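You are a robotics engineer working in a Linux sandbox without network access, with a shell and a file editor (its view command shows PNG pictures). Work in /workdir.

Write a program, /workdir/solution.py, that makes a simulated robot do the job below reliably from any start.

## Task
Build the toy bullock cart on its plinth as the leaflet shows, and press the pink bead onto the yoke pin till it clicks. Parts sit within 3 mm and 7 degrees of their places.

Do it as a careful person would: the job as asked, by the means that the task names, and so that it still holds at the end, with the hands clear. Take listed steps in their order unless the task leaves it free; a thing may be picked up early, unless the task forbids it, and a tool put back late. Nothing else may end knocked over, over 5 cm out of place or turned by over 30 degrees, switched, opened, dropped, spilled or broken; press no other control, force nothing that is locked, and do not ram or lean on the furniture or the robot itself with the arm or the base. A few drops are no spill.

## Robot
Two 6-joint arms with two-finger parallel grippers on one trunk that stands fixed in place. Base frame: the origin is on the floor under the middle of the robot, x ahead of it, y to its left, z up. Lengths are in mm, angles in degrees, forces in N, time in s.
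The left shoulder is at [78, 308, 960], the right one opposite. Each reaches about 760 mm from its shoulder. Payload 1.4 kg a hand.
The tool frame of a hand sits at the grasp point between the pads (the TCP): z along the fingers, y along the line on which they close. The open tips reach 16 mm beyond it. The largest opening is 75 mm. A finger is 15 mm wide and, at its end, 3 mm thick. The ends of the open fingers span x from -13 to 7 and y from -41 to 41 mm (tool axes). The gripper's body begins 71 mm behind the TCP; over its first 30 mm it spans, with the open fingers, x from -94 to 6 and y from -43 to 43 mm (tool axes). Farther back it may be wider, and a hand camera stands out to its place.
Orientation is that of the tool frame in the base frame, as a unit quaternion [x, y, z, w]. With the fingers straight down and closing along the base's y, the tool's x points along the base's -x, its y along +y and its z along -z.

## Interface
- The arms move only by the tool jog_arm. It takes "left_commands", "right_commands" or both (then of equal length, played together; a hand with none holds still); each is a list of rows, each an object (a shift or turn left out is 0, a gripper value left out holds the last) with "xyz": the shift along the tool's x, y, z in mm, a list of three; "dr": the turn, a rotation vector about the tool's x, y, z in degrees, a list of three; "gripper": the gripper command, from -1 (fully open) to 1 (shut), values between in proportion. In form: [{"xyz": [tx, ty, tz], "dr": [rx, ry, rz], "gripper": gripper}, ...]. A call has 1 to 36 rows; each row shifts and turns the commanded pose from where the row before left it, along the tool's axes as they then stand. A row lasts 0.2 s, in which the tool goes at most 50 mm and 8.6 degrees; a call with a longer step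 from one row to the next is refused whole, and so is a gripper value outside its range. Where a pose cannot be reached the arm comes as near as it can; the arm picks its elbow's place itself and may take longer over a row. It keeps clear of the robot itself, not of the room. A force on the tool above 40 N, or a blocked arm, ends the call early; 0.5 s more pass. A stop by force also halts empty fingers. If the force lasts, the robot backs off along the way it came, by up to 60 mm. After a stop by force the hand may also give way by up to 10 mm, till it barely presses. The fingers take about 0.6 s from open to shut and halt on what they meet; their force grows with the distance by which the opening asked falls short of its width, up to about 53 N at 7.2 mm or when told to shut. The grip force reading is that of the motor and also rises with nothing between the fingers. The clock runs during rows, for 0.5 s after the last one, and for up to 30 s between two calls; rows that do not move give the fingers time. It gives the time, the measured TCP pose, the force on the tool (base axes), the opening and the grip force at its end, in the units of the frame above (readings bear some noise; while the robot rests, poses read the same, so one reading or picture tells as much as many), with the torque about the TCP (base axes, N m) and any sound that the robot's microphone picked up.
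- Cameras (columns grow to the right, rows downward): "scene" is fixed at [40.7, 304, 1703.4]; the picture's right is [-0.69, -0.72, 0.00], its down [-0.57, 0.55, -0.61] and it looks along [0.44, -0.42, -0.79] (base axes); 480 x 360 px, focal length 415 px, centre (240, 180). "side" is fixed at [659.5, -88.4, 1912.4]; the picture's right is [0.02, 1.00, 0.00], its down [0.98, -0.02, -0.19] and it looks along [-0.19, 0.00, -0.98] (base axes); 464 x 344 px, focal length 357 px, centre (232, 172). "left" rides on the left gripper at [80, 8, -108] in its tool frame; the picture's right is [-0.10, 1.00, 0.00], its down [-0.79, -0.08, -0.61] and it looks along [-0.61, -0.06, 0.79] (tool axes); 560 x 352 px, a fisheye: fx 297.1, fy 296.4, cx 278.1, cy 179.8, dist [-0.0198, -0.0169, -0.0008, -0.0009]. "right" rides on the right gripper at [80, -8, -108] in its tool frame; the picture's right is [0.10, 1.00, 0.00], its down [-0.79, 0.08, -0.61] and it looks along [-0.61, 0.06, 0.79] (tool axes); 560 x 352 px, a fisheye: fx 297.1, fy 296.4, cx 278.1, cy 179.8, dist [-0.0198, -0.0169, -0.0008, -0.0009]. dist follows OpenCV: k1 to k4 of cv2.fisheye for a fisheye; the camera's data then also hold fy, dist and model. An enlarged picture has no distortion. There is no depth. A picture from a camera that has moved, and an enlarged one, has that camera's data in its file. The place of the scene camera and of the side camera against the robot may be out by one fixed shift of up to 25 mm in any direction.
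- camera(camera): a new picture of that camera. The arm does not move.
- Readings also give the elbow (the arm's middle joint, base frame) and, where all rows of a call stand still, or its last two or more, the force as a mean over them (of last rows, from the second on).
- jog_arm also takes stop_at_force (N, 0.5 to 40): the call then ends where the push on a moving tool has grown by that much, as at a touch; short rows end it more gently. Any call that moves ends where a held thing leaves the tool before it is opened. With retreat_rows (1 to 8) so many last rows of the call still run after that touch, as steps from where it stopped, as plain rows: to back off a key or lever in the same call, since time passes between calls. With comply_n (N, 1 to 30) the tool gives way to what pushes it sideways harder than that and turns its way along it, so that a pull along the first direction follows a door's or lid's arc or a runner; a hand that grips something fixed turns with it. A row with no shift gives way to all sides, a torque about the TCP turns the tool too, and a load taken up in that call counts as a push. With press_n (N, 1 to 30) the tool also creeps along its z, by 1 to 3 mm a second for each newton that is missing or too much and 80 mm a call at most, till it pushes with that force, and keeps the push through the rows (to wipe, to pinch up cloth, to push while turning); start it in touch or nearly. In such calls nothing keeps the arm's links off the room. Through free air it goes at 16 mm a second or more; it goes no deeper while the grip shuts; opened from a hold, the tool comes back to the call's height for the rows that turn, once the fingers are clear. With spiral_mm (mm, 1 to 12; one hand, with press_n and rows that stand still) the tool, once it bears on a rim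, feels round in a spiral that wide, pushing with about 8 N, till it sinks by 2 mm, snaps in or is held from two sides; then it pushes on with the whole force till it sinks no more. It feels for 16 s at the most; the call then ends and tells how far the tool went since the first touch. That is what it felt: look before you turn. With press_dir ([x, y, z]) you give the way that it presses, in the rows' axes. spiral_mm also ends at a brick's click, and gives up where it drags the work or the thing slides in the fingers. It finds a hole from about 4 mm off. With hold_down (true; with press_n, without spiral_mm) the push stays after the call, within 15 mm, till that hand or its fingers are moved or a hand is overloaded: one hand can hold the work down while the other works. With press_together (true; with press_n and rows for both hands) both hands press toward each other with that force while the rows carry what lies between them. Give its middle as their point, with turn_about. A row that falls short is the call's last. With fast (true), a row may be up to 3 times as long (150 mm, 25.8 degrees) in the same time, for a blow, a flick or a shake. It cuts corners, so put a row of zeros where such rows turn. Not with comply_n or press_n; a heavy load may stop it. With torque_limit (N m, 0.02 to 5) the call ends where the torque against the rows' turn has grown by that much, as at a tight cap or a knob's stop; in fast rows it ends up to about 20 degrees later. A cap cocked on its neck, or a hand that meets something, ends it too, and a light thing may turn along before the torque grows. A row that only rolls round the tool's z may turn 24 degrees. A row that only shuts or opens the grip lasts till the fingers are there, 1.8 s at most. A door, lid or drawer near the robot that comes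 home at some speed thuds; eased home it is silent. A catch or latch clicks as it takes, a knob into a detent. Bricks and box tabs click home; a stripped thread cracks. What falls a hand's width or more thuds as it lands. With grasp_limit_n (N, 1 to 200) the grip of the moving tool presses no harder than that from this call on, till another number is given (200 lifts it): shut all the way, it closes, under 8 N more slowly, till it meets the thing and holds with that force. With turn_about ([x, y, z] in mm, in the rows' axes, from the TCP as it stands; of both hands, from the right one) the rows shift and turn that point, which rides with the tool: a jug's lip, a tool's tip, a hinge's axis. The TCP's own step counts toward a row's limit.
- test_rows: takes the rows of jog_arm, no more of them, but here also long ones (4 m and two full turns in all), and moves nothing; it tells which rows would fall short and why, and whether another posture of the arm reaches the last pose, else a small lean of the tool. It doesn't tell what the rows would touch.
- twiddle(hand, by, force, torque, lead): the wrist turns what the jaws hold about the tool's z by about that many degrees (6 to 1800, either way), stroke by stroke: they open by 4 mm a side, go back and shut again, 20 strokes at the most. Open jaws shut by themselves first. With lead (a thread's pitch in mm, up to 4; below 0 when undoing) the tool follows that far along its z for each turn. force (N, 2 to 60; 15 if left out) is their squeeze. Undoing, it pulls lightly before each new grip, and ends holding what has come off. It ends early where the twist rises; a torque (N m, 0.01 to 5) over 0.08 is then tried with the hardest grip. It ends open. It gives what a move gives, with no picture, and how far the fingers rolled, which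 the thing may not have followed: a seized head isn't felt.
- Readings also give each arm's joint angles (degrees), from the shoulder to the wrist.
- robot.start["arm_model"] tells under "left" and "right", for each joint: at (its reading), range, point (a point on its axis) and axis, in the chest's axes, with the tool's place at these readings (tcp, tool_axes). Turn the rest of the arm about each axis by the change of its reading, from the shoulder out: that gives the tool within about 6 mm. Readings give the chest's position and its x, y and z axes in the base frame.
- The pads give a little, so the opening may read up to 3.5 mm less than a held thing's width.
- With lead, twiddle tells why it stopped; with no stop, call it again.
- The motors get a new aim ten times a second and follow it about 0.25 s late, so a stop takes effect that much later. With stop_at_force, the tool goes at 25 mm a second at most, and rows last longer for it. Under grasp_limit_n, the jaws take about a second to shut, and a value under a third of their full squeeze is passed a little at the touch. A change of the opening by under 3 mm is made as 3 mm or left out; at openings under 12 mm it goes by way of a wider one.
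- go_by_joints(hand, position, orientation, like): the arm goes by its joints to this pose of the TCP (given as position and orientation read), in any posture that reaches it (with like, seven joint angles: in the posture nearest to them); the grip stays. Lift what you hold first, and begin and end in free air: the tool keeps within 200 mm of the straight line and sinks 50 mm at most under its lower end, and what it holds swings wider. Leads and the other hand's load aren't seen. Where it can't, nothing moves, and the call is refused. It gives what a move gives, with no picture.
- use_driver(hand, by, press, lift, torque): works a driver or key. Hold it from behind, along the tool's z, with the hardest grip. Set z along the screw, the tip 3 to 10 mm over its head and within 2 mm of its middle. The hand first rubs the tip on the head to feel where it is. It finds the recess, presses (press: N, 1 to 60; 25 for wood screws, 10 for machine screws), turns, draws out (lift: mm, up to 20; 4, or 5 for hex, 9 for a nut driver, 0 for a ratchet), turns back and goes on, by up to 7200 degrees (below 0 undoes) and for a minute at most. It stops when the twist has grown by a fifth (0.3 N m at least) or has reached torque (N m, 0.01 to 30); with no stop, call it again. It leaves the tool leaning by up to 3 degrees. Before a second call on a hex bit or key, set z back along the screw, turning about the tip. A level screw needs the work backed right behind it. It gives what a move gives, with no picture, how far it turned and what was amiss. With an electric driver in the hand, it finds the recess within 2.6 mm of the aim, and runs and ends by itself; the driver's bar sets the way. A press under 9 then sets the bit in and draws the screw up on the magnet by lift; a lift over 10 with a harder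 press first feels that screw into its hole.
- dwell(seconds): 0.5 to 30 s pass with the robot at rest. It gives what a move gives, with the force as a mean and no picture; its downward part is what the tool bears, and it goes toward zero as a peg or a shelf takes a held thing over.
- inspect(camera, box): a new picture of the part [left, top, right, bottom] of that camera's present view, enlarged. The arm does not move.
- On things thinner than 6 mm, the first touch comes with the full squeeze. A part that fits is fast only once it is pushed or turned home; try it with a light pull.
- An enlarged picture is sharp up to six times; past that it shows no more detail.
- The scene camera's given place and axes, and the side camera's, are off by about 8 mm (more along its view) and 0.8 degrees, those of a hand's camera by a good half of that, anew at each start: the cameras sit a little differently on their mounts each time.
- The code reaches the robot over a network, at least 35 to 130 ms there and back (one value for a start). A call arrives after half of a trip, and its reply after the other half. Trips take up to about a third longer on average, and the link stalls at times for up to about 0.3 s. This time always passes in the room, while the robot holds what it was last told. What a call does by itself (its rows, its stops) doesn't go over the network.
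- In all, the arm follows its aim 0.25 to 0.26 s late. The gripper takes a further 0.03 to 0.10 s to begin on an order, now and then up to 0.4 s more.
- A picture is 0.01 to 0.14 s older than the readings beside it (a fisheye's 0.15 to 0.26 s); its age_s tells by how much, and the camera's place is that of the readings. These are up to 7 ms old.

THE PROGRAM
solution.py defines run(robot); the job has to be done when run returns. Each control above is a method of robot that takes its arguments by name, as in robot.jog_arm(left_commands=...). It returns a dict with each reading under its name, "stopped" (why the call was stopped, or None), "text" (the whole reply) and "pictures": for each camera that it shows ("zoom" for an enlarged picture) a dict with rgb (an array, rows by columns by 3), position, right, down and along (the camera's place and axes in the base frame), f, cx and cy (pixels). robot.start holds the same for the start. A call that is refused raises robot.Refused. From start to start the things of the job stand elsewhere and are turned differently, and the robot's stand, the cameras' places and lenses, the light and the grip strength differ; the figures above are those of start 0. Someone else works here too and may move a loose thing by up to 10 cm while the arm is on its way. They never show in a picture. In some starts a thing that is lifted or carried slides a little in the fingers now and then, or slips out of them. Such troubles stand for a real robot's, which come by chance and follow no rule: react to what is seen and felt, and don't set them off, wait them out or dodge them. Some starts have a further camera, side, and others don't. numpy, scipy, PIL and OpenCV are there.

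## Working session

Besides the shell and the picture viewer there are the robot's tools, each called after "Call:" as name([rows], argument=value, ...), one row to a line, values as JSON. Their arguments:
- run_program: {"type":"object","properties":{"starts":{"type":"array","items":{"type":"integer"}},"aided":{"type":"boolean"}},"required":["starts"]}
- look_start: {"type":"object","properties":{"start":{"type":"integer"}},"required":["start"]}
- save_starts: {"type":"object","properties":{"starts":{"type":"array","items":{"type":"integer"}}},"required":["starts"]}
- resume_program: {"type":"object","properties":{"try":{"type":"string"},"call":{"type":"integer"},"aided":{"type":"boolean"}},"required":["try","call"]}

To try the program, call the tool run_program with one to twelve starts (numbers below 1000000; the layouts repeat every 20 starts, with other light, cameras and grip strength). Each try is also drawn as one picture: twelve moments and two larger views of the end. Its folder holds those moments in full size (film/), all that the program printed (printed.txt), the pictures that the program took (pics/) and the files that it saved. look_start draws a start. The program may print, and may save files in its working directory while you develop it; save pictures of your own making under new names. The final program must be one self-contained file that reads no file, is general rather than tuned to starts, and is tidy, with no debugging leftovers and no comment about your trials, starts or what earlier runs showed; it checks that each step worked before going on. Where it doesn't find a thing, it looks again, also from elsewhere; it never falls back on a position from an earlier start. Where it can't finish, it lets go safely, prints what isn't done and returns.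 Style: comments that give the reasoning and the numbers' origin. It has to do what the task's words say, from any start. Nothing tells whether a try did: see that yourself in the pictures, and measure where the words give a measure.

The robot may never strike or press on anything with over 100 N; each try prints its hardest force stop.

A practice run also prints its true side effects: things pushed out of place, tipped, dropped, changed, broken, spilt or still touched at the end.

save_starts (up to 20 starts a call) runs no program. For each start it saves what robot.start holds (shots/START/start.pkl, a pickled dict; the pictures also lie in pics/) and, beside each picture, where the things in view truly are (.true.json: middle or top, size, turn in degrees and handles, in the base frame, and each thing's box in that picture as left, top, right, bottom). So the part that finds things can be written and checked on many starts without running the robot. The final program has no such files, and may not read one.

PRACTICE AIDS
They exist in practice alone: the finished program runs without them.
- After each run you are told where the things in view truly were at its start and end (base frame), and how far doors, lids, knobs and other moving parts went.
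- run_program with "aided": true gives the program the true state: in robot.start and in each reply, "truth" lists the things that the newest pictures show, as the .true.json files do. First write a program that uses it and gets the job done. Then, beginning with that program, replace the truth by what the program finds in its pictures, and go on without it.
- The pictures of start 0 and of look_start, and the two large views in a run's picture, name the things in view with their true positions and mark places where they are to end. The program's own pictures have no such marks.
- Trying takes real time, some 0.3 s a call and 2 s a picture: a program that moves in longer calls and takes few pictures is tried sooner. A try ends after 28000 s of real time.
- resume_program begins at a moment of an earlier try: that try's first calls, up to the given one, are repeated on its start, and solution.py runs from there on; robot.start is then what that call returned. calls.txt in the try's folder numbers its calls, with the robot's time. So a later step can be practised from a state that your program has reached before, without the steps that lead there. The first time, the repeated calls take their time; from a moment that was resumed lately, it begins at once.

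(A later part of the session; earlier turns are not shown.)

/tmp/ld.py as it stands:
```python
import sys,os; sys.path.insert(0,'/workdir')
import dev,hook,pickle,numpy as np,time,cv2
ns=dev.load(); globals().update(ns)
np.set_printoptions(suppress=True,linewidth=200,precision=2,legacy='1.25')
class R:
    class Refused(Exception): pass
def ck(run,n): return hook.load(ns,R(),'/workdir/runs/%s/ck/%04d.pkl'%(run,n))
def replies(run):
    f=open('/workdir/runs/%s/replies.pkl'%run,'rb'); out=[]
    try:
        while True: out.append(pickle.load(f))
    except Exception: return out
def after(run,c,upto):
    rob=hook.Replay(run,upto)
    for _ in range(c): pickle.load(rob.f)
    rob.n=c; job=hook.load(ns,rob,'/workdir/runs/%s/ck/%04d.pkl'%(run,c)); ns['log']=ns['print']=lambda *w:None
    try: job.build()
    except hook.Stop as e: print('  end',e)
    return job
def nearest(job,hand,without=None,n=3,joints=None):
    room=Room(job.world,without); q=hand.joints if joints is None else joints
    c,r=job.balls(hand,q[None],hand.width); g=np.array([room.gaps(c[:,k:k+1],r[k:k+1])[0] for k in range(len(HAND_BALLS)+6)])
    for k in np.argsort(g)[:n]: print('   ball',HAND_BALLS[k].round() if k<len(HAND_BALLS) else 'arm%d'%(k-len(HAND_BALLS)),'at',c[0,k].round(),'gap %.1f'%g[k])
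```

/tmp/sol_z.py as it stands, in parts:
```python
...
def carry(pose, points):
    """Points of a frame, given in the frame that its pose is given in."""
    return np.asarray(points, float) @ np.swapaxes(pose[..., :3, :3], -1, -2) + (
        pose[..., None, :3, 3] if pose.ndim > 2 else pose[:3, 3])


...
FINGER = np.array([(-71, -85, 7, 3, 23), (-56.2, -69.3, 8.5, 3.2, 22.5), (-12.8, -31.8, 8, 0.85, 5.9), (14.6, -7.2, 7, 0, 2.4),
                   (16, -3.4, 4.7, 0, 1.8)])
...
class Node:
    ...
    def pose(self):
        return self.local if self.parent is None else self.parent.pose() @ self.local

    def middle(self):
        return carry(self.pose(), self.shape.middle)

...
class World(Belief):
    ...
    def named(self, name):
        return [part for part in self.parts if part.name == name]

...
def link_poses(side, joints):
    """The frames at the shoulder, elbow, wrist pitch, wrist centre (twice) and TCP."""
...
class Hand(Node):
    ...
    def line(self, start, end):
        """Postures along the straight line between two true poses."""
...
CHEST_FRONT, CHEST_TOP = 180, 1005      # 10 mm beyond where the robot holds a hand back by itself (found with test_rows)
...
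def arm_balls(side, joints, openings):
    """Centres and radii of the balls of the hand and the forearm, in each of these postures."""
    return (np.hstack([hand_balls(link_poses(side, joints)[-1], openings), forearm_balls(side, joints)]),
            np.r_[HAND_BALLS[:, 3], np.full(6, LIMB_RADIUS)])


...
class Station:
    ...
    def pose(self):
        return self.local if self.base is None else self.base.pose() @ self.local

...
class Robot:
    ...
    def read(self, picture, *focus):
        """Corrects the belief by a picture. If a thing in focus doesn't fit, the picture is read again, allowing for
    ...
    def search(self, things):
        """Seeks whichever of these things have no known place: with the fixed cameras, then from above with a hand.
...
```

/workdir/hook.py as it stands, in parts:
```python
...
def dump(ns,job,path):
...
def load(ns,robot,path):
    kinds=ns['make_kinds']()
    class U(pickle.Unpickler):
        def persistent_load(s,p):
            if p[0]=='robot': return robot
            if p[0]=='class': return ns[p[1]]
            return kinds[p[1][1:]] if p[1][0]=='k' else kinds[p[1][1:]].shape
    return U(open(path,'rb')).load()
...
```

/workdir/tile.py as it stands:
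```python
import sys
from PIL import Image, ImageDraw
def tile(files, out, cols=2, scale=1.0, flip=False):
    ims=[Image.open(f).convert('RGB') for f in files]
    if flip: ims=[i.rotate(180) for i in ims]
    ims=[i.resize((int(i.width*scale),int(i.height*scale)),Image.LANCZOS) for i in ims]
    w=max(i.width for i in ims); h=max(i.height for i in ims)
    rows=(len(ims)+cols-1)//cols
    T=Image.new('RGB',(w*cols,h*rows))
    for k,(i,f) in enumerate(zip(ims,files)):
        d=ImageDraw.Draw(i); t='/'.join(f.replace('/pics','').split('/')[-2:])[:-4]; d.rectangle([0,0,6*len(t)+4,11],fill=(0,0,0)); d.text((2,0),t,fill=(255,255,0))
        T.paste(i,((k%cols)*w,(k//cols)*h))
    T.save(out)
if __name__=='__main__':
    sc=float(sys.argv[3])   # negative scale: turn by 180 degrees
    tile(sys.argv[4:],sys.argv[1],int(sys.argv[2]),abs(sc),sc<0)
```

View /workdir/v/t.png

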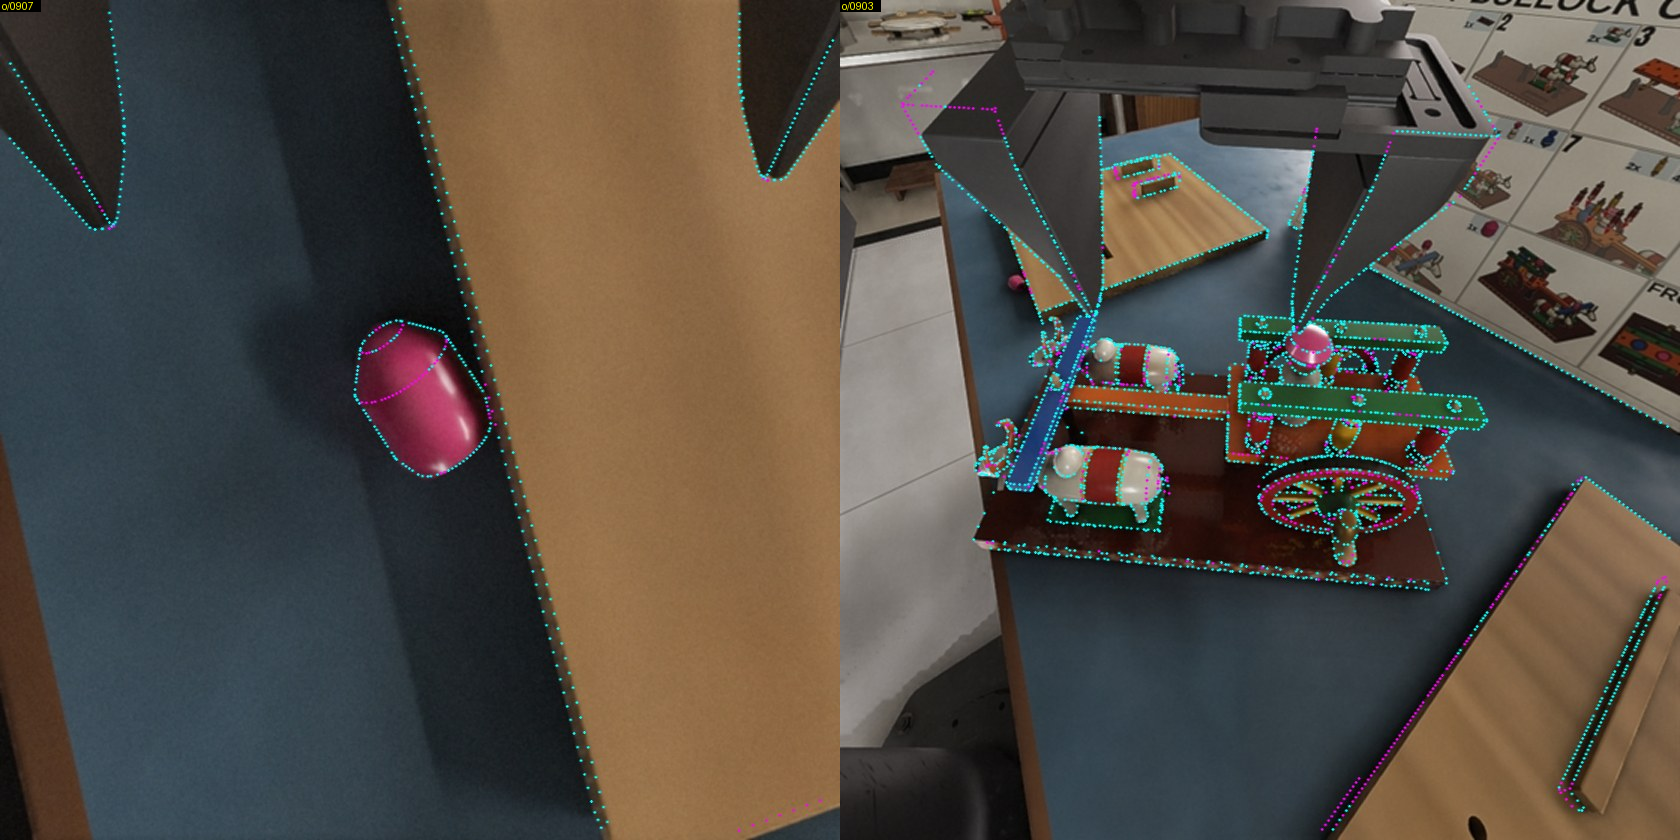

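```bash
cd /workdir; grep -l test_rows x*.py old_dry/* 2>/dev/null; for f in $(grep -l test_rows x*.py); do echo "== $f"; cat $f | head -70; done; cat > /tmp/a.py <<'E'
exec(open('/tmp/ld.py').read())
run='043_start69'
for c in (66,241,462,901):
    job=ck(run,c); w=job.world
    for n in ('bead','churn','driver'):
        p=w.named(n)[0]; print(c,n,p.middle().round(1),p.pose()[:3,2].round(2))
E
python /tmp/a.py; grep -n "find bead\|find churn" runs/043_start69/log.txt runs/027_start9/log.txt runs/028_start29/log.txt | head -20 | cut -c1-200
```

```text
x5.py
x7.py
== x5.py


def run(robot):
    import pickle, time
    job = Job(robot); L, R = job.hands; out = []; rng = np.random.default_rng(0); t0 = time.time()
    def chain(s,q):
        P=link_poses(s,q); return np.array([P[0][:3,3],P[1][:3,3],P[2][:3,3],P[3][:3,3],P[5][:3,3]])
    def dist(a,b):
        t=np.linspace(0,1,12)[:,None,None]; A=(a[:-1]+t*(a[1:]-a[:-1])).reshape(-1,3); B=(b[:-1]+t*(b[1:]-b[:-1])).reshape(-1,3)
        return np.linalg.norm(A[:,None]-B,axis=-1).min()
    L.go([np.array([10,0,90,60,0,0])*DEG])
    for q in ([38,25,75,60,0,0],[45,20,90,40,-30,90],[30,20,80,65,25,-90]):
        R.go([np.array(q)*DEG]); R.send([{}]*3); n=0
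        while n<50:
            g=np.array([rng.uniform(-60,0),rng.uniform(-10,55),rng.uniform(50,120),rng.uniform(-10,80),rng.uniform(-60,60),rng.uniform(-110,110)])*DEG
            path=np.linspace(L.aim,g,200); d=np.array([dist(chain(1,p),chain(-1,R.joints)) for p in path[::5]])
            if d.min()>90: continue
            a,b=5*np.argmax(d<260),5*np.argmax(d<90)
            rows=L.rows([path[a]],1)
            fine=list(np.linspace(path[a],path[b],37-len(rows))[1:])
            qs=list(np.linspace(L.aim,path[a],len(rows)+1)[1:])+fine
            P=link_poses(1,np.array([L.aim]+qs))[-1]; M=inverse(P[:-1])@P[1:]
            rows=[{'xyz':x,'dr':r} for x,r in zip(M[:,:3,3].tolist(),(rotvec(M)/DEG).tolist())]
            r=robot.test_rows(left_commands=rows); n+=1
            out.append((np.array(qs),R.joints.copy(),r['text'])); pickle.dump(out,open('out.pkl','wb'))
            if time.time()-t0>400: return
    print(time.time()-t0, out[0][2], out[1][2], sep='\n')
== x7.py

def run(robot):
    import pickle, time, re, os
    job = Job(robot); L, R = job.hands; out = []; rng = np.random.default_rng(0); t0 = time.time()
    hand = L if os.getcwd().endswith('start0') else R; side = hand.side
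    job.park(job.other(hand))
    for home in ([10, 10, 80, 60, 0, 0], [25, 40, 80, 30, 0, 0]):
        hand.go([np.array(home) * DEG * (-side, 1, 1, 1, 1, 1)]); hand.send([{}] * 3); n = 0; aim = hand.aim + hand.bias
        while time.time() - t0 < 420 and n < 300:
            pos = (rng.uniform(120, 380), side * rng.uniform(-250, 450), rng.uniform(750, 1050))
            tool = shift(pos) @ turn(Z, rng.uniform(0, 6.28)) @ turn(Y, (180 - rng.uniform(0, 100)) * DEG) @ turn(Z, rng.uniform(0, 6.28))
            g = joints_for(side, tool)
            if not np.isfinite(strain(g)): continue
            path = np.linspace(aim, g, 200)
            c, r = arm_balls(side, path, np.full(200, OPEN))
            d = (np.maximum(c[..., 0] - CHEST_FRONT, c[..., 2] - CHEST_TOP) - r).min(1)
            if d.min() > 30 or d[0] < 110: continue
            a, b = np.argmax(d < 110), (np.argmax(d < -40) or 199)
            qs = list(np.linspace(aim, path[a], 9)[1:]) + list(np.linspace(path[a], path[b], 29)[1:])
            P = link_poses(side, np.array([aim] + qs))[-1]; M = inverse(P[:-1]) @ P[1:]
            rows = [{'xyz': x, 'dr': r} for x, r in zip(M[:, :3, 3].tolist(), (rotvec(M) / DEG).tolist())]
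            r = robot.test_rows(**{hand.name + '_commands': rows}); n += 1
            out.append((np.array(qs), r['text'])); pickle.dump(out, open('out.pkl', 'wb'))
    print(time.time() - t0, n, out[0][1], out[1][1], sep='\n')
66 bead [297.7 299.1 747.3] [-0.35  0.93  0.14]
66 churn [ 253.1 -244.3  750.4] [-0.93  0.33 -0.15]
66 driver [ 375.6 -366.5  783.5] [-0.   -0.01  1.  ]
241 bead [292.1 296.2 747.5] [-0.35  0.92  0.14]
241 churn [ 250.3 -246.2  750.4] [-0.94  0.32 -0.14]
241 driver [ 374.  -367.9  783.7] [-0.01 -0.01  1.  ]
462 bead [290.1 295.4 747.6] [-0.35  0.92  0.14]
462 churn [ 249.5 -247.2  750.5] [-0.94  0.32 -0.14]
462 driver [414.9   5.5 842.9] [ 0.01 -0.    1.  ]
901 bead [289.7 295.8 747.7] [-0.35  0.92  0.14]
901 churn [ 244.7 -253.5  752.7] [-0.96  0.19 -0.18]
901 driver [411.    6.2 842.5] [ 0.01 -0.    1.  ]
runs/043_start69/log.txt:12:[6 7/19]     find churn True (array([ 247., -227.,  753.]), array([-0.92,  0.37, -0.11])) ['1330 0.83 74', '1371 0.77 54']
runs/043_start69/log.txt:13:[6 7/20]     find bead True (array([293., 313., 747.]), array([ 0.53, -0.85,  0.03])) ['447 0.70 40', '421 0.71 37']
runs/043_start69/log.txt:19:[10 7/37]     find bead True (array([296., 312., 748.]), array([ 0.15, -0.99, -0.04])) ['774 0.65 75', '761 0.65 74']
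runs/043_start69/log.txt:27:[18 45/68]     find churn True (array([ 251., -240.,  750.]), array([-0.93,  0.33, -0.15])) ['2301 0.83 125']
runs/043_start69/log.txt:29:[20 54/79]     find bead True (array([294., 300., 747.]), array([-0.35,  0.92,  0.16])) ['749 0.73 106', '801 0.73 104']
runs/043_start69/log.txt:639:[498 878/1337]     find churn True (array([ 248., -246.,  753.]), array([-0.94,  0.32, -0.13])) ['2429 0.81 132', '2407 0.81 132']
runs/043_start69/log.txt:675:[536 946/1409]     find churn True (array([ 244., -247.,  752.]), array([-0.96,  0.2 , -0.18])) ['2026 0.83 109']
runs/043_start69/log.txt:680:[540 965/1435]     find churn True (array([ 244., -248.,  752.]), array([-0.96,  0.2 , -0.18])) ['2024 0.83 108']
runs/043_start69/log.txt:685:[544 982/1460]     find churn True (array([ 244., -248.,  752.]), array([-0.96,  0.2 , -0.18])) ['2062 0.83 110']
runs/043_start69/log.txt:692:[550 1008/1493]     find churn True (array([ 243., -249.,  753.]), array([-0.97,  0.18, -0.17])) ['1824 0.83 104', '1977 0.82 101']
runs/043_start69/log.txt:697:[554 1025/1517]     find churn True (array([ 243., -249.,  753.]), array([-0.97,  0.18, -0.17])) ['1859 0.83 102', '1861 0.82 102']
runs/043_start69/log.txt:1179:[907 1695/2655]     find bead True (array([288., 299., 749.]), array([-0.31,  0.92,  0.25])) ['817 0.74 104', '739 0.71 95']
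runs/043_start69/log.txt:1185:[913 1734/2759]     find bead True (array([287., 299., 749.]), array([-0.3 ,  0.92,  0.27])) ['804 0.74 105', '748 0.74 92']
runs/043_start69/log.txt:1191:[919 1773/2861]     find bead True (array([287., 299., 748.]), array([-0.3 ,  0.93,  0.21])) ['738 0.70 91', '797 0.70 88']
runs/043_start69/log.txt:1197:[925 1812/2962]     find bead True (array([286., 298., 748.]), array([-0.3 ,  0.93,  0.2 ])) ['746 0.73 104', '834 0.71 95']
runs/043_start69/log.txt:1203:[931 1852/3066]     find bead True (array([286., 298., 748.]), array([-0.32,  0.9 ,  0.31])) ['823 0.67 80', '752 0.69 75']
runs/043_start69/log.txt:1209:[937 1891/3172]     find bead True (array([286., 297., 748.]), array([-0.34,  0.91,  0.22])) ['826 0.71 97', '653 0.70 90']
runs/027_start9/log.txt:11:[6 6/18]     find churn True (array([ 265., -236.,  753.]), array([-0.93,  0.34, -0.16])) ['1176 0.78 478', '1150 0.77 430']
runs/027_start9/log.txt:12:[6 6/19]     find bead True (array([305., 306., 747.]), array([0.2 , 0.94, 0.27])) ['599 0.71 175', '606 0.67 146']
runs/027_start9/log.txt:22:[14 32/48]     find churn True (array([ 256., -241.,  752.]), array([-0.94,  0.33, -0.13])) ['2087 0.87 1288']
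```

```bash
cd /workdir; grep -n -A12 "def finger_spans" src/b_parts.py; grep -n -A8 "def bead_shape\|def churn_shape\|def linchpin_shape\|def driver_shape" src/b_parts.py; grep -n "TRAY_HALF\b.*=\|TRAY_HEIGHT.*=" src/b_parts.py; cat > /tmp/a.py <<'E'
exec(open('/tmp/ld.py').read())
import re
for run,side in (('029_start0',1),('029_start1',-1)):
    try: out=pickle.load(open('/workdir/runs/%s/out.pkl'%run,'rb'))
    except Exception as e: print(e); continue
    print(len(out)); 
    for q,t in out[:4]: print(t[:400].replace('\n',' | '))
E
python /tmp/a.py; ls runs/029_start0 runs/030_start1; find runs -name out.pkl
```

```text
183:def finger_spans(z):
184-    return [np.interp(z, FINGER[:, 0], span) for span in FINGER.T[1:]]
185-
186-
187-def finger_shape(side):
188-    rings = [[(x, side * y, level[0]) for x in level[1:3] for y in level[3:]] for level in FINGER]
189-    return Shape([Block('grey', low + high) for low, high in zip(rings, rings[1:])], 1, 3)
190-
191-
192-def palm_shape():
193-    """The gripper's body, with the camera on its stalk and the motor that rolls it."""
194-    return Shape([box('grey', (-94, 6), (-50, 50), (-90, -71)), rod('grey', (-44, 0, -90), (-44, 0, -200), 29),
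195-                  box('grey', (-20, 76), (-9, 9), (-124, -114))], 8, 8)
95:def linchpin_shape():
96-    pin, length, top = ~1.88, ~10.96, ~18.18
97-    return Shape([Lathe('brass', [(0, -length), (~0.42, -length), (pin, ~-9.94), (pin, 0), (~4.73, 0), (~5.62, ~1.41), (~5.93, ~13.45),
98-                                  (~3.97, top), (0, top)])], 0.6, 1.5)
99-
100-
101-def stake_shape(paint):
102-    return Shape([Lathe(paint, peg(9) + [
103-        (~5.78, 0), (~5.82, ~3.99), (~4.70, ~7.69, 'black'), (~5.61, ~11.70), (~5.86, ~26.07), (~4.90, ~31.95), (~5.48, ~35.53, 'black'),
--
107:def churn_shape():
108-    return Shape([Lathe('blue', peg(9) + [
109-        (~7.89, 0), (~12.12, ~5.63), (~13.70, ~13.89), (~13.38, ~16.99, 'white'), (~12.13, ~21.99), (~5.98, ~30.43), (~6.81, ~35.01),
110-        (~9.11, ~39.53), (~9.47, ~45.95), (0, 47)])])
111-
112-
113:def driver_shape():
114-    top = ~64.45
115-    return Shape([Lathe('white', peg(9) + [
116-        (~10.92, 0), (~11.96, ~5.98), (~10.42, ~20.04), (~10.28, ~23.86, 'pink'), (~10.98, ~34.04), (~4.96, ~40.92), (~7.18, ~43.78, 'skin'),
117-        (~7.97, ~53.33, 'skin'), (~8.98, ~53.08, 'pink'), (~12.15, ~57.24, 'pink'), (~9.76, top, 'pink'), (0, top, 'pink')])])
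118-
119-
120:def bead_shape():
121-    top = ~19.07
122-    return Shape([Lathe('pink', [(0, 0), (~2.69, 0, 'hole'), (~6.39, 0), (~7.58, ~3.48), (~7.47, ~13.99), (~6.07, ~15.77), (~3.43, top),
123-                                 (0, top)])], 0.6, 1.5)
124-
125-
126-def rail_shape():
127-    return Shape([box('green', (-56, 56), (-6, 6), (0, 8))] + [mouth((x, 0, 8), ~2.75) for x in (-STAKE_X, 0, STAKE_X)])
128-
30:TRAY_HEIGHT = 16
162:TRAY_HALF = np.array([140, 135])
[Errno 2] No such file or directory: '/workdir/runs/029_start0/out.pkl'
400
every row is in reach
right hand would fall short: row 15, 16, 17, 18, 19, 20, 21, 23, 25, 27, 29, 31, 34 (row 15: joint 4 at its end (1 is at the shoulder); short by 8.0 mm and 2.0 degrees; no clear posture reaches the last pose from here; it does with the tool turned by [-24.0, 17.0, 3.0] degrees about the base axes)
every row is in reach
every row is in reach
runs/029_start0:
calls.txt
film
film.png
pics
printed.txt
solution.py

runs/030_start1:
calls.txt
film
film.png
out.pkl
pics
printed.txt
solution.py
runs/029_start1/out.pkl
runs/030_start1/out.pkl
runs/024_start0/out.pkl
```

```bash
cd /workdir; sed -n 176,184p src/b_parts.py; cat > /tmp/a.py <<'E'
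exec(open('/tmp/ld.py').read())
import re,collections
for run in ('029_start1','030_start1'):
    out=pickle.load(open('/workdir/runs/%s/out.pkl'%run,'rb')); print(run,len(out))
    print(collections.Counter(re.sub(r'[-\d.]+','#',re.search(r'\(row \d+: ([^;]*)',t).group(1)) if '(row' in t else t[:30] for q,t in out))
    rows=[]
    for q,t in out:
        m=re.search(r'\(row (\d+): ([^;]*)',t)
        c,r=arm_balls(-1,q,np.full(len(q),75.))
        if m and 'joint' in m.group(2): 
            k=int(m.group(1))-2; hit=False
        elif m: k=int(m.group(1))-1; hit=True
        else: k=len(q)-1; hit=False
        d=(np.maximum(c[...,0]-CHEST_FRONT,c[...,2]-CHEST_TOP)-r)
        if hit: i=d[k].argmin(); rows.append((1,d[k,i],*c[k,i],r[i],i))
        else:
            kk=d[:k+1].min(1).argmin(); i=d[kk].argmin(); rows.append((0,d[kk,i],*c[kk,i],r[i],i))
    rows=np.array(rows)
    sel=rows[(rows[:,4]<930)]
    sel=sel[np.argsort(sel[:,3])]
    for s in sel[(sel[:,0]==1)|(sel[:,1]<-15)]: print('HIT ' if s[0] else 'free',s[1:].round())
E
python /tmp/a.py | head -230
```

```text
# A finger in tool axes, with its pad at y = 0. Each level is z, then the spans in x and in y.
FINGER = np.array([(-71, -85, 7, 3, 23), (-56.2, -69.3, 8.5, 3.2, 22.5), (-12.8, -31.8, 8, 0.85, 5.9), (14.6, -7.2, 7, 0, 2.4),
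                   (16, -3.4, 4.7, 0, 1.8)])


def finger_spans(z):
    return [np.interp(z, FINGER[:, 0], span) for span in FINGER.T[1:]]
029_start1 400
Counter({'joint # at its end (# is at the shoulder)': 277, 'every row is in reach': 120, "the arm would meet the robot's body": 3})
free [ -69.  126. -436.  814.   15.  157.]
free [ -97.  104. -434.  835.   21.  182.]
HIT  [ -48.  153. -216.  800.   21.  183.]
free [ -22.  179. -188.  835.   21.  183.]
free [ -73.  128. -147.  834.   21.  183.]
free [ -36.  165. -146.  865.   21.  183.]
free [ -82.  119. -146.  919.   21.  183.]
free [ -70.  131. -138.  893.   21.  183.]
free [ -75.  126. -131.  834.   21.  183.]
free [ -39.  162. -127.  908.   21.  183.]
free [ -34.  167. -123.  899.   21.  183.]
free [ -79.  122. -121.  845.   21.  183.]
free [ -54.  147. -115.  912.   21.  183.]
free [ -19.  182. -113.  920.   21.  183.]
free [ -66.  135. -110.  925.   21.  183.]
free [ -74.  127. -110.  920.   21.  183.]
free [ -21.  180. -103.  905.   21.  182.]
free [ -40.  161. -103.  924.   21.  183.]
free [ -30.  171. -103.  891.   21.  182.]
free [ -23.  178. -102.  916.   21.  183.]
free [ -32.  169. -101.  875.   21.  183.]
free [-95. 106. -96. 887.  21. 183.]
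free [-88. 113. -92. 875.  21. 183.]
free [-76. 125. -89. 907.  21. 183.]
free [-69. 132. -84. 901.  21. 183.]
free [-74. 127. -81. 878.  21. 183.]
free [-95. 106. -81. 852.  21. 183.]
free [-74. 127. -77. 898.  21. 183.]
free [-21. 180. -76. 917.  21. 183.]
free [-48. 153. -75. 898.  21. 183.]
free [-37. 164. -74. 908.  21. 183.]
free [-54. 147. -72. 916.  21. 183.]
free [-18. 183. -70. 929.  21. 183.]
free [-32. 169. -68. 913.  21. 183.]
free [-67. 134. -53. 924.  21. 183.]
free [-46. 153. -42. 919.  19. 173.]
free [-97. 104. -42. 895.  21. 183.]
free [-96. 105. -40. 877.  21. 183.]
free [-22. 179. -24. 908.  21. 183.]
free [-49. 146. -21. 785.  15. 153.]
free [-84. 117. -21. 919.  21. 183.]
free [-84. 117. -13. 830.  21. 183.]
free [-45. 156. -11. 930.  21. 182.]
free [-22. 179. -11. 915.  21. 183.]
free [-61. 140. -10. 917.  21. 183.]
free [-69. 132.  -9. 916.  21. 183.]
free [-54. 141.   4. 886.  15. 153.]
free [-84. 117.   9. 872.  21. 183.]
free [-70. 131.  11. 920.  21. 183.]
HIT  [-61. 134.  11. 782.  15. 150.]
free [-29. 170.  12. 916.  19. 161.]
free [-89. 145.  16. 909.  54. 176.]
free [-96. 105.  19. 915.  21. 183.]
free [-78. 121.  21. 916.  19. 173.]
free [-83. 118.  22. 895.  21. 183.]
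free [-95. 106.  28. 915.  21. 182.]
free [-45. 156.  50. 908.  21. 182.]
free [-91. 143.  54. 925.  54. 176.]
free [-65. 131.  56. 861.  15. 153.]
free [-95. 106.  58. 890.  21. 183.]
free [-95. 106.  58. 929.  21. 183.]
free [-96. 103.  58. 883.  19. 161.]
free [-96. 103.  61. 911.  19. 173.]
free [-60. 135.  63. 880.  15. 150.]
free [-96. 103.  64. 877.  19. 161.]
free [-78. 117.  71. 843.  15. 150.]
free [-95. 106.  73. 926.  21. 183.]
free [-94. 140.  76. 918.  54. 176.]
free [-96. 103.  80. 884.  19. 161.]
free [-89. 112.  82. 845.  21. 183.]
free [-95.  87.  86. 831.   3.   0.]
free [-40. 159.  89. 885.  19. 161.]
free [-96. 103.  93. 920.  19. 161.]
free [-95. 106.  97. 853.  21. 183.]
free [-62. 134.  98. 830.  15. 153.]
free [-95. 104. 100. 922.  19. 161.]
free [-96. 105. 109. 925.  21. 183.]
free [-96. 105. 120. 821.  21. 183.]
free [-45. 156. 121. 930.  21. 182.]
free [-53. 148. 123. 869.  21. 183.]
free [-95. 106. 132. 848.  21. 183.]
free [-86. 115. 137. 851.  21. 182.]
free [-96. 105. 138. 930.  21. 183.]
free [-86. 113. 144. 887.  19. 161.]
free [-95. 106. 147. 904.  21. 183.]
free [-96. 105. 150. 902.  21. 183.]
free [-54. 147. 153. 914.  21. 182.]
free [-93. 108. 155. 925.  21. 183.]
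free [-95. 106. 158. 898.  21. 183.]
free [-96. 105. 158. 858.  21. 183.]
free [-63. 136. 170. 886.  19. 161.]
free [-95. 104. 171. 914.  19. 161.]
free [-96. 103. 171. 832.  19. 161.]
free [-18. 177. 175. 924.  15. 150.]
free [-79. 117. 180. 883.  15. 150.]
free [-55. 179. 182. 927.  54. 176.]
free [-95. 106. 193. 909.  21. 183.]
free [-90. 109. 205. 899.  19. 161.]
030_start1 600
Counter({'every row is in reach': 323, "the arm would meet the robot's body": 276, 'the arm would meet the other arm': 1})
HIT  [ -86.  148. -569.  847.   54.  176.]
HIT  [ -73.  126. -546.  777.   19.  158.]
free [ -95.  104. -532.  902.   19.  158.]
free [ -30.  204. -532.  813.   54.  176.]
HIT  [ -45.  154. -525.  857.   19.  158.]
free [ -33.  168. -519.  881.   21.  182.]
HIT  [ -65.  169. -509.  799.   54.  176.]
free [ -96.  103. -507.  914.   19.  158.]
HIT  [ -76.  123. -497.  916.   19.  170.]
free [ -53.  148. -496.  869.   21.  183.]
free [ -97.  104. -496.  790.   21.  182.]
free [ -38.  158. -494.  912.   15.  154.]
HIT  [ -40.  156. -494.  855.   15.  154.]
free [ -95.  106. -489.  800.   21.  183.]
free [ -93.  108. -486.  925.   21.  183.]
free [ -95.  106. -472.  792.   21.  182.]
HIT  [ -70.  129. -471.  894.   19.  158.]
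HIT  [ -23.  173. -470.  816.   15.  154.]
free [ -68.  166. -466.  809.   54.  176.]
HIT  [ -24.  171. -462.  756.   15.  154.]
HIT  [ -20.  179. -454.  836.   19.  158.]
HIT  [ -24.  171. -453.  790.   15.  154.]
HIT  [ -21.  178. -453.  840.   19.  158.]
free [ -30.  165. -453.  914.   15.  157.]
free [ -27.  174. -452.  856.   21.  183.]
free [ -96.  105. -449.  929.   21.  183.]
free [ -96.  105. -444.  849.   21.  183.]
free [ -85.  116. -444.  919.   21.  183.]
HIT  [ -58.  143. -433.  833.   21.  183.]
HIT  [ -63.  138. -432.  818.   21.  183.]
HIT  [ -25.  157. -432.  773.    3.    3.]
HIT  [ -22.  174. -430.  844.   15.  154.]
HIT  [ -25.  157. -428.  857.    3.    3.]
HIT  [ -39.  157. -424.  913.   15.  157.]
HIT  [ -22.  174. -420.  850.   15.  154.]
free [ -95.  106. -420.  882.   21.  182.]
free [ -33.  166. -419.  915.   19.  158.]
free [ -82.  101. -417.  925.    3.   51.]
HIT  [ -18.  164. -415.  792.    3.    3.]
free [ -88.   98. -413.  924.    7.  124.]
HIT  [ -30.  169. -413.  898.   19.  158.]
HIT  [ -39.  156. -407.  740.   15.  154.]
free [ -43.  156. -405.  911.   19.  158.]
HIT  [ -19.  176. -400.  850.   15.  153.]
free [ -83.  118. -398.  895.   21.  183.]
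free [ -70.  131. -390.  920.   21.  183.]
HIT  [ -63.  120. -386.  930.    3.    0.]
HIT  [ -24.  171. -383.  867.   15.  154.]
free [ -73.  128. -379.  722.   21.  183.]
HIT  [ -26.  175. -374.  854.   21.  182.]
free [ -52.  131. -374.  875.    3.    3.]
HIT  [ -19.  176. -367.  869.   15.  154.]
HIT  [ -35.  160. -367.  888.   15.  154.]
free [ -86.   97. -354.  885.    3.    7.]
free [ -46.  155. -352.  910.   21.  182.]
HIT  [ -21.  174. -352.  903.   15.  157.]
HIT  [ -38.  163. -348.  860.   21.  182.]
HIT  [ -44.  151. -343.  897.   15.  157.]
HIT  [ -84.  117. -339.  914.   21.  182.]
free [ -57.  126. -338.  900.    3.    3.]
HIT  [ -51.  131. -336.  736.    3.    3.]
HIT  [ -65.  136. -333.  893.   21.  182.]
HIT  [ -64.  131. -321.  773.   15.  153.]
HIT  [ -20.  176. -305.  832.   15.  157.]
HIT  [ -18.  165. -303.  854.    3.    0.]
HIT  [ -84.  117. -302.  883.   21.  182.]
HIT  [ -19.  164. -298.  826.    3.    4.]
HIT  [ -23.  178. -297.  824.   21.  182.]
HIT  [ -35.  147. -292.  873.    3.    7.]
free [ -39.  162. -287.  924.   21.  182.]
HIT  [ -19.  164. -281.  841.    3.    7.]
HIT  [ -49.  150. -275.  764.   19.  161.]
free [ -35.  166. -272.  763.   21.  182.]
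HIT  [ -27.  174. -272.  841.   21.  182.]
free [ -32.  169. -268.  879.   21.  183.]
free [ -32.  169. -267.  765.   21.  182.]
HIT  [ -70.  131. -265.  923.   21.  183.]
free [ -30.  171. -265.  915.   21.  183.]
free [ -49.  134. -263.  916.    3.    3.]
HIT  [ -95.  106. -259.  907.   21.  183.]
HIT  [ -41.  160. -254.  902.   21.  183.]
HIT  [ -20.  163. -251.  764.    3.    7.]
HIT  [ -66.  135. -249.  903.   21.  183.]
HIT  [ -55.  146. -238.  863.   21.  182.]
HIT  [ -84.  111. -234.  922.   15.  157.]
HIT  [ -25.  157. -229.  776.    3.    7.]
HIT  [ -16.  179. -229.  828.   15.  153.]
HIT  [ -15.  184. -226.  862.   19.  161.]
HIT  [ -60.  141. -224.  927.   21.  183.]
free [ -33.  166. -220.  740.   19.  161.]
free [ -38.  157. -215.  912.   15.  153.]
HIT  [ -59.  142. -210.  864.   21.  182.]
free [ -40.  161. -205.  919.   21.  183.]
free [ -36.  165. -204.  897.   21.  183.]
free [ -96.  105. -204.  924.   21.  183.]
HIT  [ -21.  161. -197.  794.    3.    0.]
free [ -32.  150. -193.  890.    3.    7.]
HIT  [ -92.  100. -192.  925.   12.  140.]
HIT  [ -26.  175. -192.  905.   21.  183.]
HIT  [ -17.  165. -191.  851.    3.    7.]
HIT  [ -26.  169. -185.  874.   15.  153.]
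HIT  [ -90.   96. -185.  924.    9.  130.]
HIT  [ -26.  169. -183.  912.   15.  153.]
HIT  [ -32.  169. -177.  890.   21.  183.]
HIT  [ -82.  152. -177.  748.   54.  176.]
free [ -69.  166. -176.  926.   55.  184.]
HIT  [ -16.  180. -174.  875.   15.  150.]
HIT  [ -96.  105. -171.  914.   21.  183.]
HIT  [ -47.  187. -170.  778.   54.  176.]
HIT  [ -81.  115. -170.  927.   15.  150.]
free [ -96.  105. -167.  917.   21.  183.]
free [ -44.  157. -163.  902.   21.  182.]
HIT  [ -41.  141. -161.  778.    3.    7.]
HIT  [ -32.  163. -159.  909.   15.  153.]
HIT  [ -79.  116. -158.  922.   15.  153.]
free [ -36.  165. -150.  911.   21.  183.]
free [ -34.  167. -149.  929.   21.  183.]
HIT  [ -23.  172. -149.  751.   15.  150.]
HIT  [ -17.  166. -146.  842.    3.    7.]
HIT  [ -41.  160. -145.  917.   21.  182.]
free [ -52.  149. -144.  901.   21.  182.]
HIT  [ -17.  166. -144.  841.    3.    0.]
free [ -53.  148. -142.  925.   21.  183.]
HIT  [ -59.  142. -141.  863.   21.  182.]
HIT  [ -21.  162. -140.  790.    3.    7.]
HIT  [ -31.  164. -139.  906.   15.  153.]
free [ -95.  104. -134.  912.   19.  161.]
HIT  [ -54.  141. -130.  922.   15.  153.]
```

```bash
cd /workdir; cat > /tmp/a.py <<'E'
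exec(open('/tmp/ld.py').read())
import re,collections
H=[];F=[]
for run in ('029_start1','030_start1'):
    out=pickle.load(open('/workdir/runs/%s/out.pkl'%run,'rb'))
    for q,t in out:
        m=re.search(r'\(row (\d+): ([^;]*)',t)
        if m and 'body' in m.group(2):
            k=int(m.group(1))-1; H.append(q[k]); F+=list(q[:k]); 
        elif m: F+=list(q[:int(m.group(1))-2])
        else: F+=list(q)
    if run[2]=='0': 
        for q,t in out[:12]: print(t[:330])
H=np.array(H);F=np.array(F); print(H.shape,F.shape)
pickle.dump((H,F),open('/tmp/hf.pkl','wb'))
def pts(q):
    P=link_poses(-1,q); T=P[-1]
    return dict(tcp=T[:,:3,3],wrist=P[3][:,:3,3],cam=carry(T,np.array([[80,0,-108.]]))[:,0],palm=carry(T,np.array([[-44,0,-85.]]))[:,0])
ph,pf=pts(H),pts(F)
rows=[]
for n in ph:
    ims=[]
    for a,b,lo,hi in ((1,0,(-650,0),(350,450)),(2,0,(650,0),(1250,450))):
        im=np.full((450,hi[0]-lo[0],3),255,np.uint8)
        for g in range(0,450,50): cv2.line(im,(0,449-g),(2000,449-g),(220,220,220),1); cv2.putText(im,str(g),(0,447-g),0,.35,(0,0,0))
        for g in range(lo[0]//100*100,hi[0],100): cv2.line(im,(g-lo[0],0),(g-lo[0],450),(220,220,220),1); cv2.putText(im,str(g),(g-lo[0],12),0,.35,(0,0,0))
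        for p in pf[n]: cv2.circle(im,(int(p[a]-lo[0]),449-int(p[b])),1,(0,170,0),-1)
        for p in ph[n]: cv2.circle(im,(int(p[a]-lo[0]),449-int(p[b])),3,(0,0,255),-1)
        cv2.putText(im,n,(40,40),0,1,(0,0,0)); ims.append(im)
    rows.append(np.hstack(ims))
cv2.imwrite('/workdir/v/t.png',np.vstack(rows))
E
python /tmp/a.py
```

```text
right hand would fall short: row 33, 34, 35, 36 (row 33: the arm would meet the robot's body; short by 4.0 mm and 0.0 degrees; no clear posture reaches the last pose from here; it does with the tool turned by [-1.0, 15.0, 3.0] degrees about the base axes)
right hand would fall short: row 33, 34, 35, 36 (row 33: the arm would meet the robot's body; short by 8.0 mm and 1.0 degrees; no clear posture reaches the last pose from here)
right hand would fall short: row 25, 26, 27, 28, 29, 30, 31, 32, 33, 34, 35, 36 (row 25: the arm would meet the robot's body; short by 5.0 mm and 1.0 degrees; no clear posture reaches the last pose from here)
every row is in reach
right hand would fall short: row 26, 27, 28, 29, 30, 31, 32, 33, 34, 35, 36 (row 26: the arm would meet the robot's body; short by 4.0 mm and 1.0 degrees; no clear posture reaches the last pose from here; it does with the tool turned by [11.0, 27.0, -9.0] degrees about the base axes)
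right hand would fall short: row 36 (row 36: the arm would meet the robot's body; short by 5.0 mm and 3.0 degrees; no clear posture reaches the last pose from here; it does with the tool turned by [-10.0, 11.0, -1.0] degrees about the base axes)
right hand would fall short: row 23, 24, 25, 26, 27, 28, 29, 30, 31, 32, 33, 34, 35, 36 (row 23: the arm would meet the robot's body; short by 4.0 mm and 2.0 degrees; no clear posture reaches the last pose from here; it does with the tool turned by [-26.0, 2.0, 16.0] degrees about the base axes)
right hand would fall short: row 34, 35, 36 (row 34: the arm would meet the robot's body; short by 3.0 mm and 4.0 degrees; no clear posture reaches the last pose from here; it does with the tool turned by [-13.0, -6.0, 3.0] degrees about the base axes)
every row is in reach
right hand would fall short: row 35, 36 (row 35: the arm would meet the robot's body; short by 4.0 mm and 4.0 degrees; no clear posture reaches the last pose from here; it does with the tool turned by [-11.0, 4.0, -9.0] degrees about the base axes)
every row is in reach
right hand would fall short: row 30, 31, 32, 33, 34, 35, 36 (row 30: the arm would meet the robot's body; short by 10.0 mm and 1.0 degrees; no clear posture reaches the last pose from here; it does with the tool turned by [-11.0, 5.0, -9.0] degrees about the base axes)
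(279, 6) (29262, 6)
```

View /workdir/v/t.png

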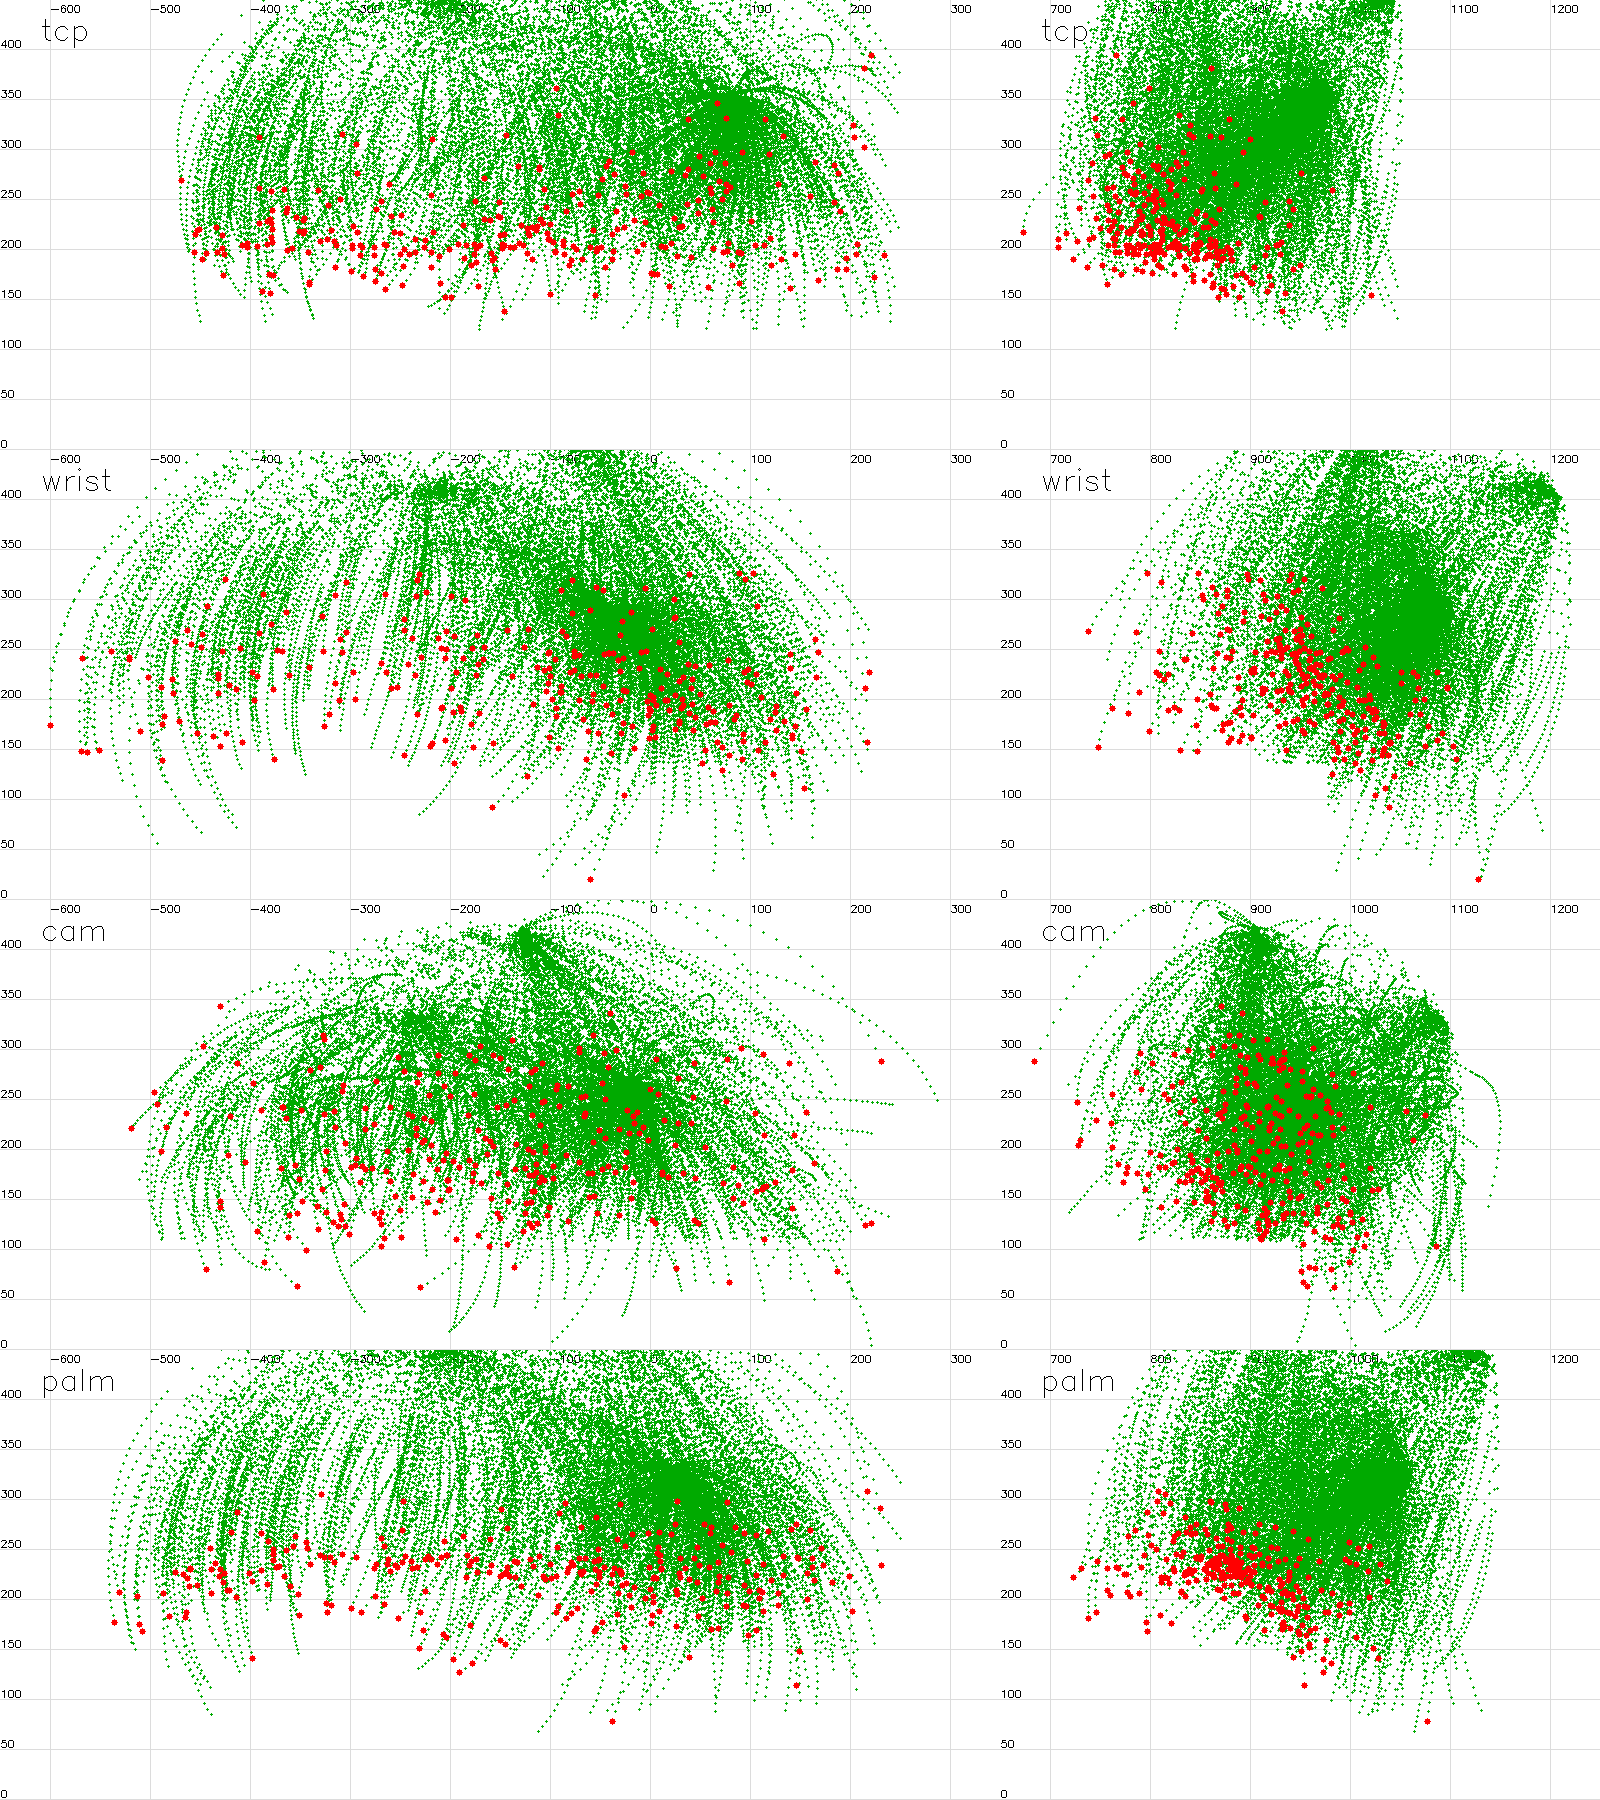

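```bash
cd /workdir; cat > /tmp/a.py <<'E'
exec(open('/tmp/ld.py').read())
H,F=pickle.load(open('/tmp/hf.pkl','rb'))
# true geometry points
def cloud():
    f=[]
    for s in (1,-1):
        for lv in FINGER:
            for x in lv[1:3]:
                for y in lv[3:]: f.append((x,s*(37.5+y),lv[0],0))
    p=[(x,y,z,0) for x in (-94,6) for y in (-43,43) for z in (-71,-101)]
    m=[(-44,0,z,30) for z in (-110,-140,-166)]
    c=[(80,0,-114,20),(40,0,-119,10)]
    return [np.array(v,float) for v in (f,p,m,c)]
G=cloud()
def W(q):
    T=link_poses(-1,q)[-1]; return [carry(T,g[:,:3]) for g in G]
wh=W(H); keep=np.min([ (w[...,0]).min(1) for w in W(F)],0)<230; wf=W(F[keep]); print(keep.sum())
def d(w,X,Zt,groups,Yh=2000):
    out=[]
    for g in groups:
        p=w[g]; q=np.stack([p[...,0]-X,p[...,2]-Zt,abs(p[...,1])-Yh],-1)
        out.append((np.linalg.norm(np.maximum(q,0),axis=-1)+np.minimum(q.max(-1),0)-G[g][:,3]).min(1))
    return np.min(out,0)
for groups in ((0,1,2),(0,1,2,3)):
    res=[]
    for X in range(130,200,5):
        for Zt in range(840,1020,10):
            a=d(wh,X,Zt,groups); b=d(wf,X,Zt,groups)
            res.append((np.mean(a>3)+10*np.mean(b<-3),X,Zt,np.mean(a>3),np.sum(b<-3),np.median(a)))
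    print(groups); print(np.array(sorted(res)[:6]))
X,Zt=sorted(res)[0][1:3]
for groups in ((0,1,2),(0,1,2,3)):
    a=d(wh,160,900,groups); print(np.percentile(a,[0,5,25,50,75,90,95,100]))
ims=[]
for g,name in enumerate(('finger','palm','motor','cam')):
    im=np.full((900,1200,3),255,np.uint8)
    for gg in range(0,450,50): cv2.line(im,(0,899-2*gg),(2000,899-2*gg),(220,220,220),1); cv2.putText(im,str(gg),(0,897-2*gg),0,.5,(0,0,0))
    for gg in range(700,1250,50): cv2.line(im,(2*(gg-650),0),(2*(gg-650),900),(220,220,220),1); cv2.putText(im,str(gg),(2*(gg-650),14),0,.5,(0,0,0))
    for p in wf[g].reshape(-1,3)[::3 if g==0 else 1]: cv2.circle(im,(int(2*(p[2]-650)),899-int(2*p[0])),1,(0,170,0),-1)
    cv2.putText(im,name,(40,60),0,1,(0,0,0)); ims.append(im[300:])
cv2.imwrite('/workdir/v/t.png',np.vstack([np.hstack(ims[:2]),np.hstack(ims[2:])])[::1,::1])
E
python /tmp/a.py; python tile.py v/t2.png 1 0.65 v/t.png
```

```text
14595
(0, 1, 2)
[[  0.54 165.   860.     0.3  353.    -2.46]
 [  0.58 165.   870.     0.25 487.    -3.69]
 [  0.59 170.   860.     0.27 472.    -6.54]
 [  0.6  165.   850.     0.41 281.     0.83]
 [  0.6  170.   850.     0.35 360.    -2.65]
 [  0.6  160.   870.     0.34 390.     0.31]]
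(0, 1, 2, 3)
[[  0.67 165.   850.     0.29 548.    -1.94]
 [  0.67 165.   860.     0.18 714.    -3.63]
 [  0.69 170.   850.     0.24 657.    -5.08]
 [  0.71 160.   860.     0.29 620.     0.57]
 [  0.75 170.   860.     0.15 877.    -8.03]
 [  0.76 160.   850.     0.43 480.     2.03]]
[-59.38 -28.61 -10.73  -1.51   2.61  37.85  54.47  84.69]
[-59.38 -33.53 -15.92  -4.63   0.73   3.93  25.13  80.6 ]
```

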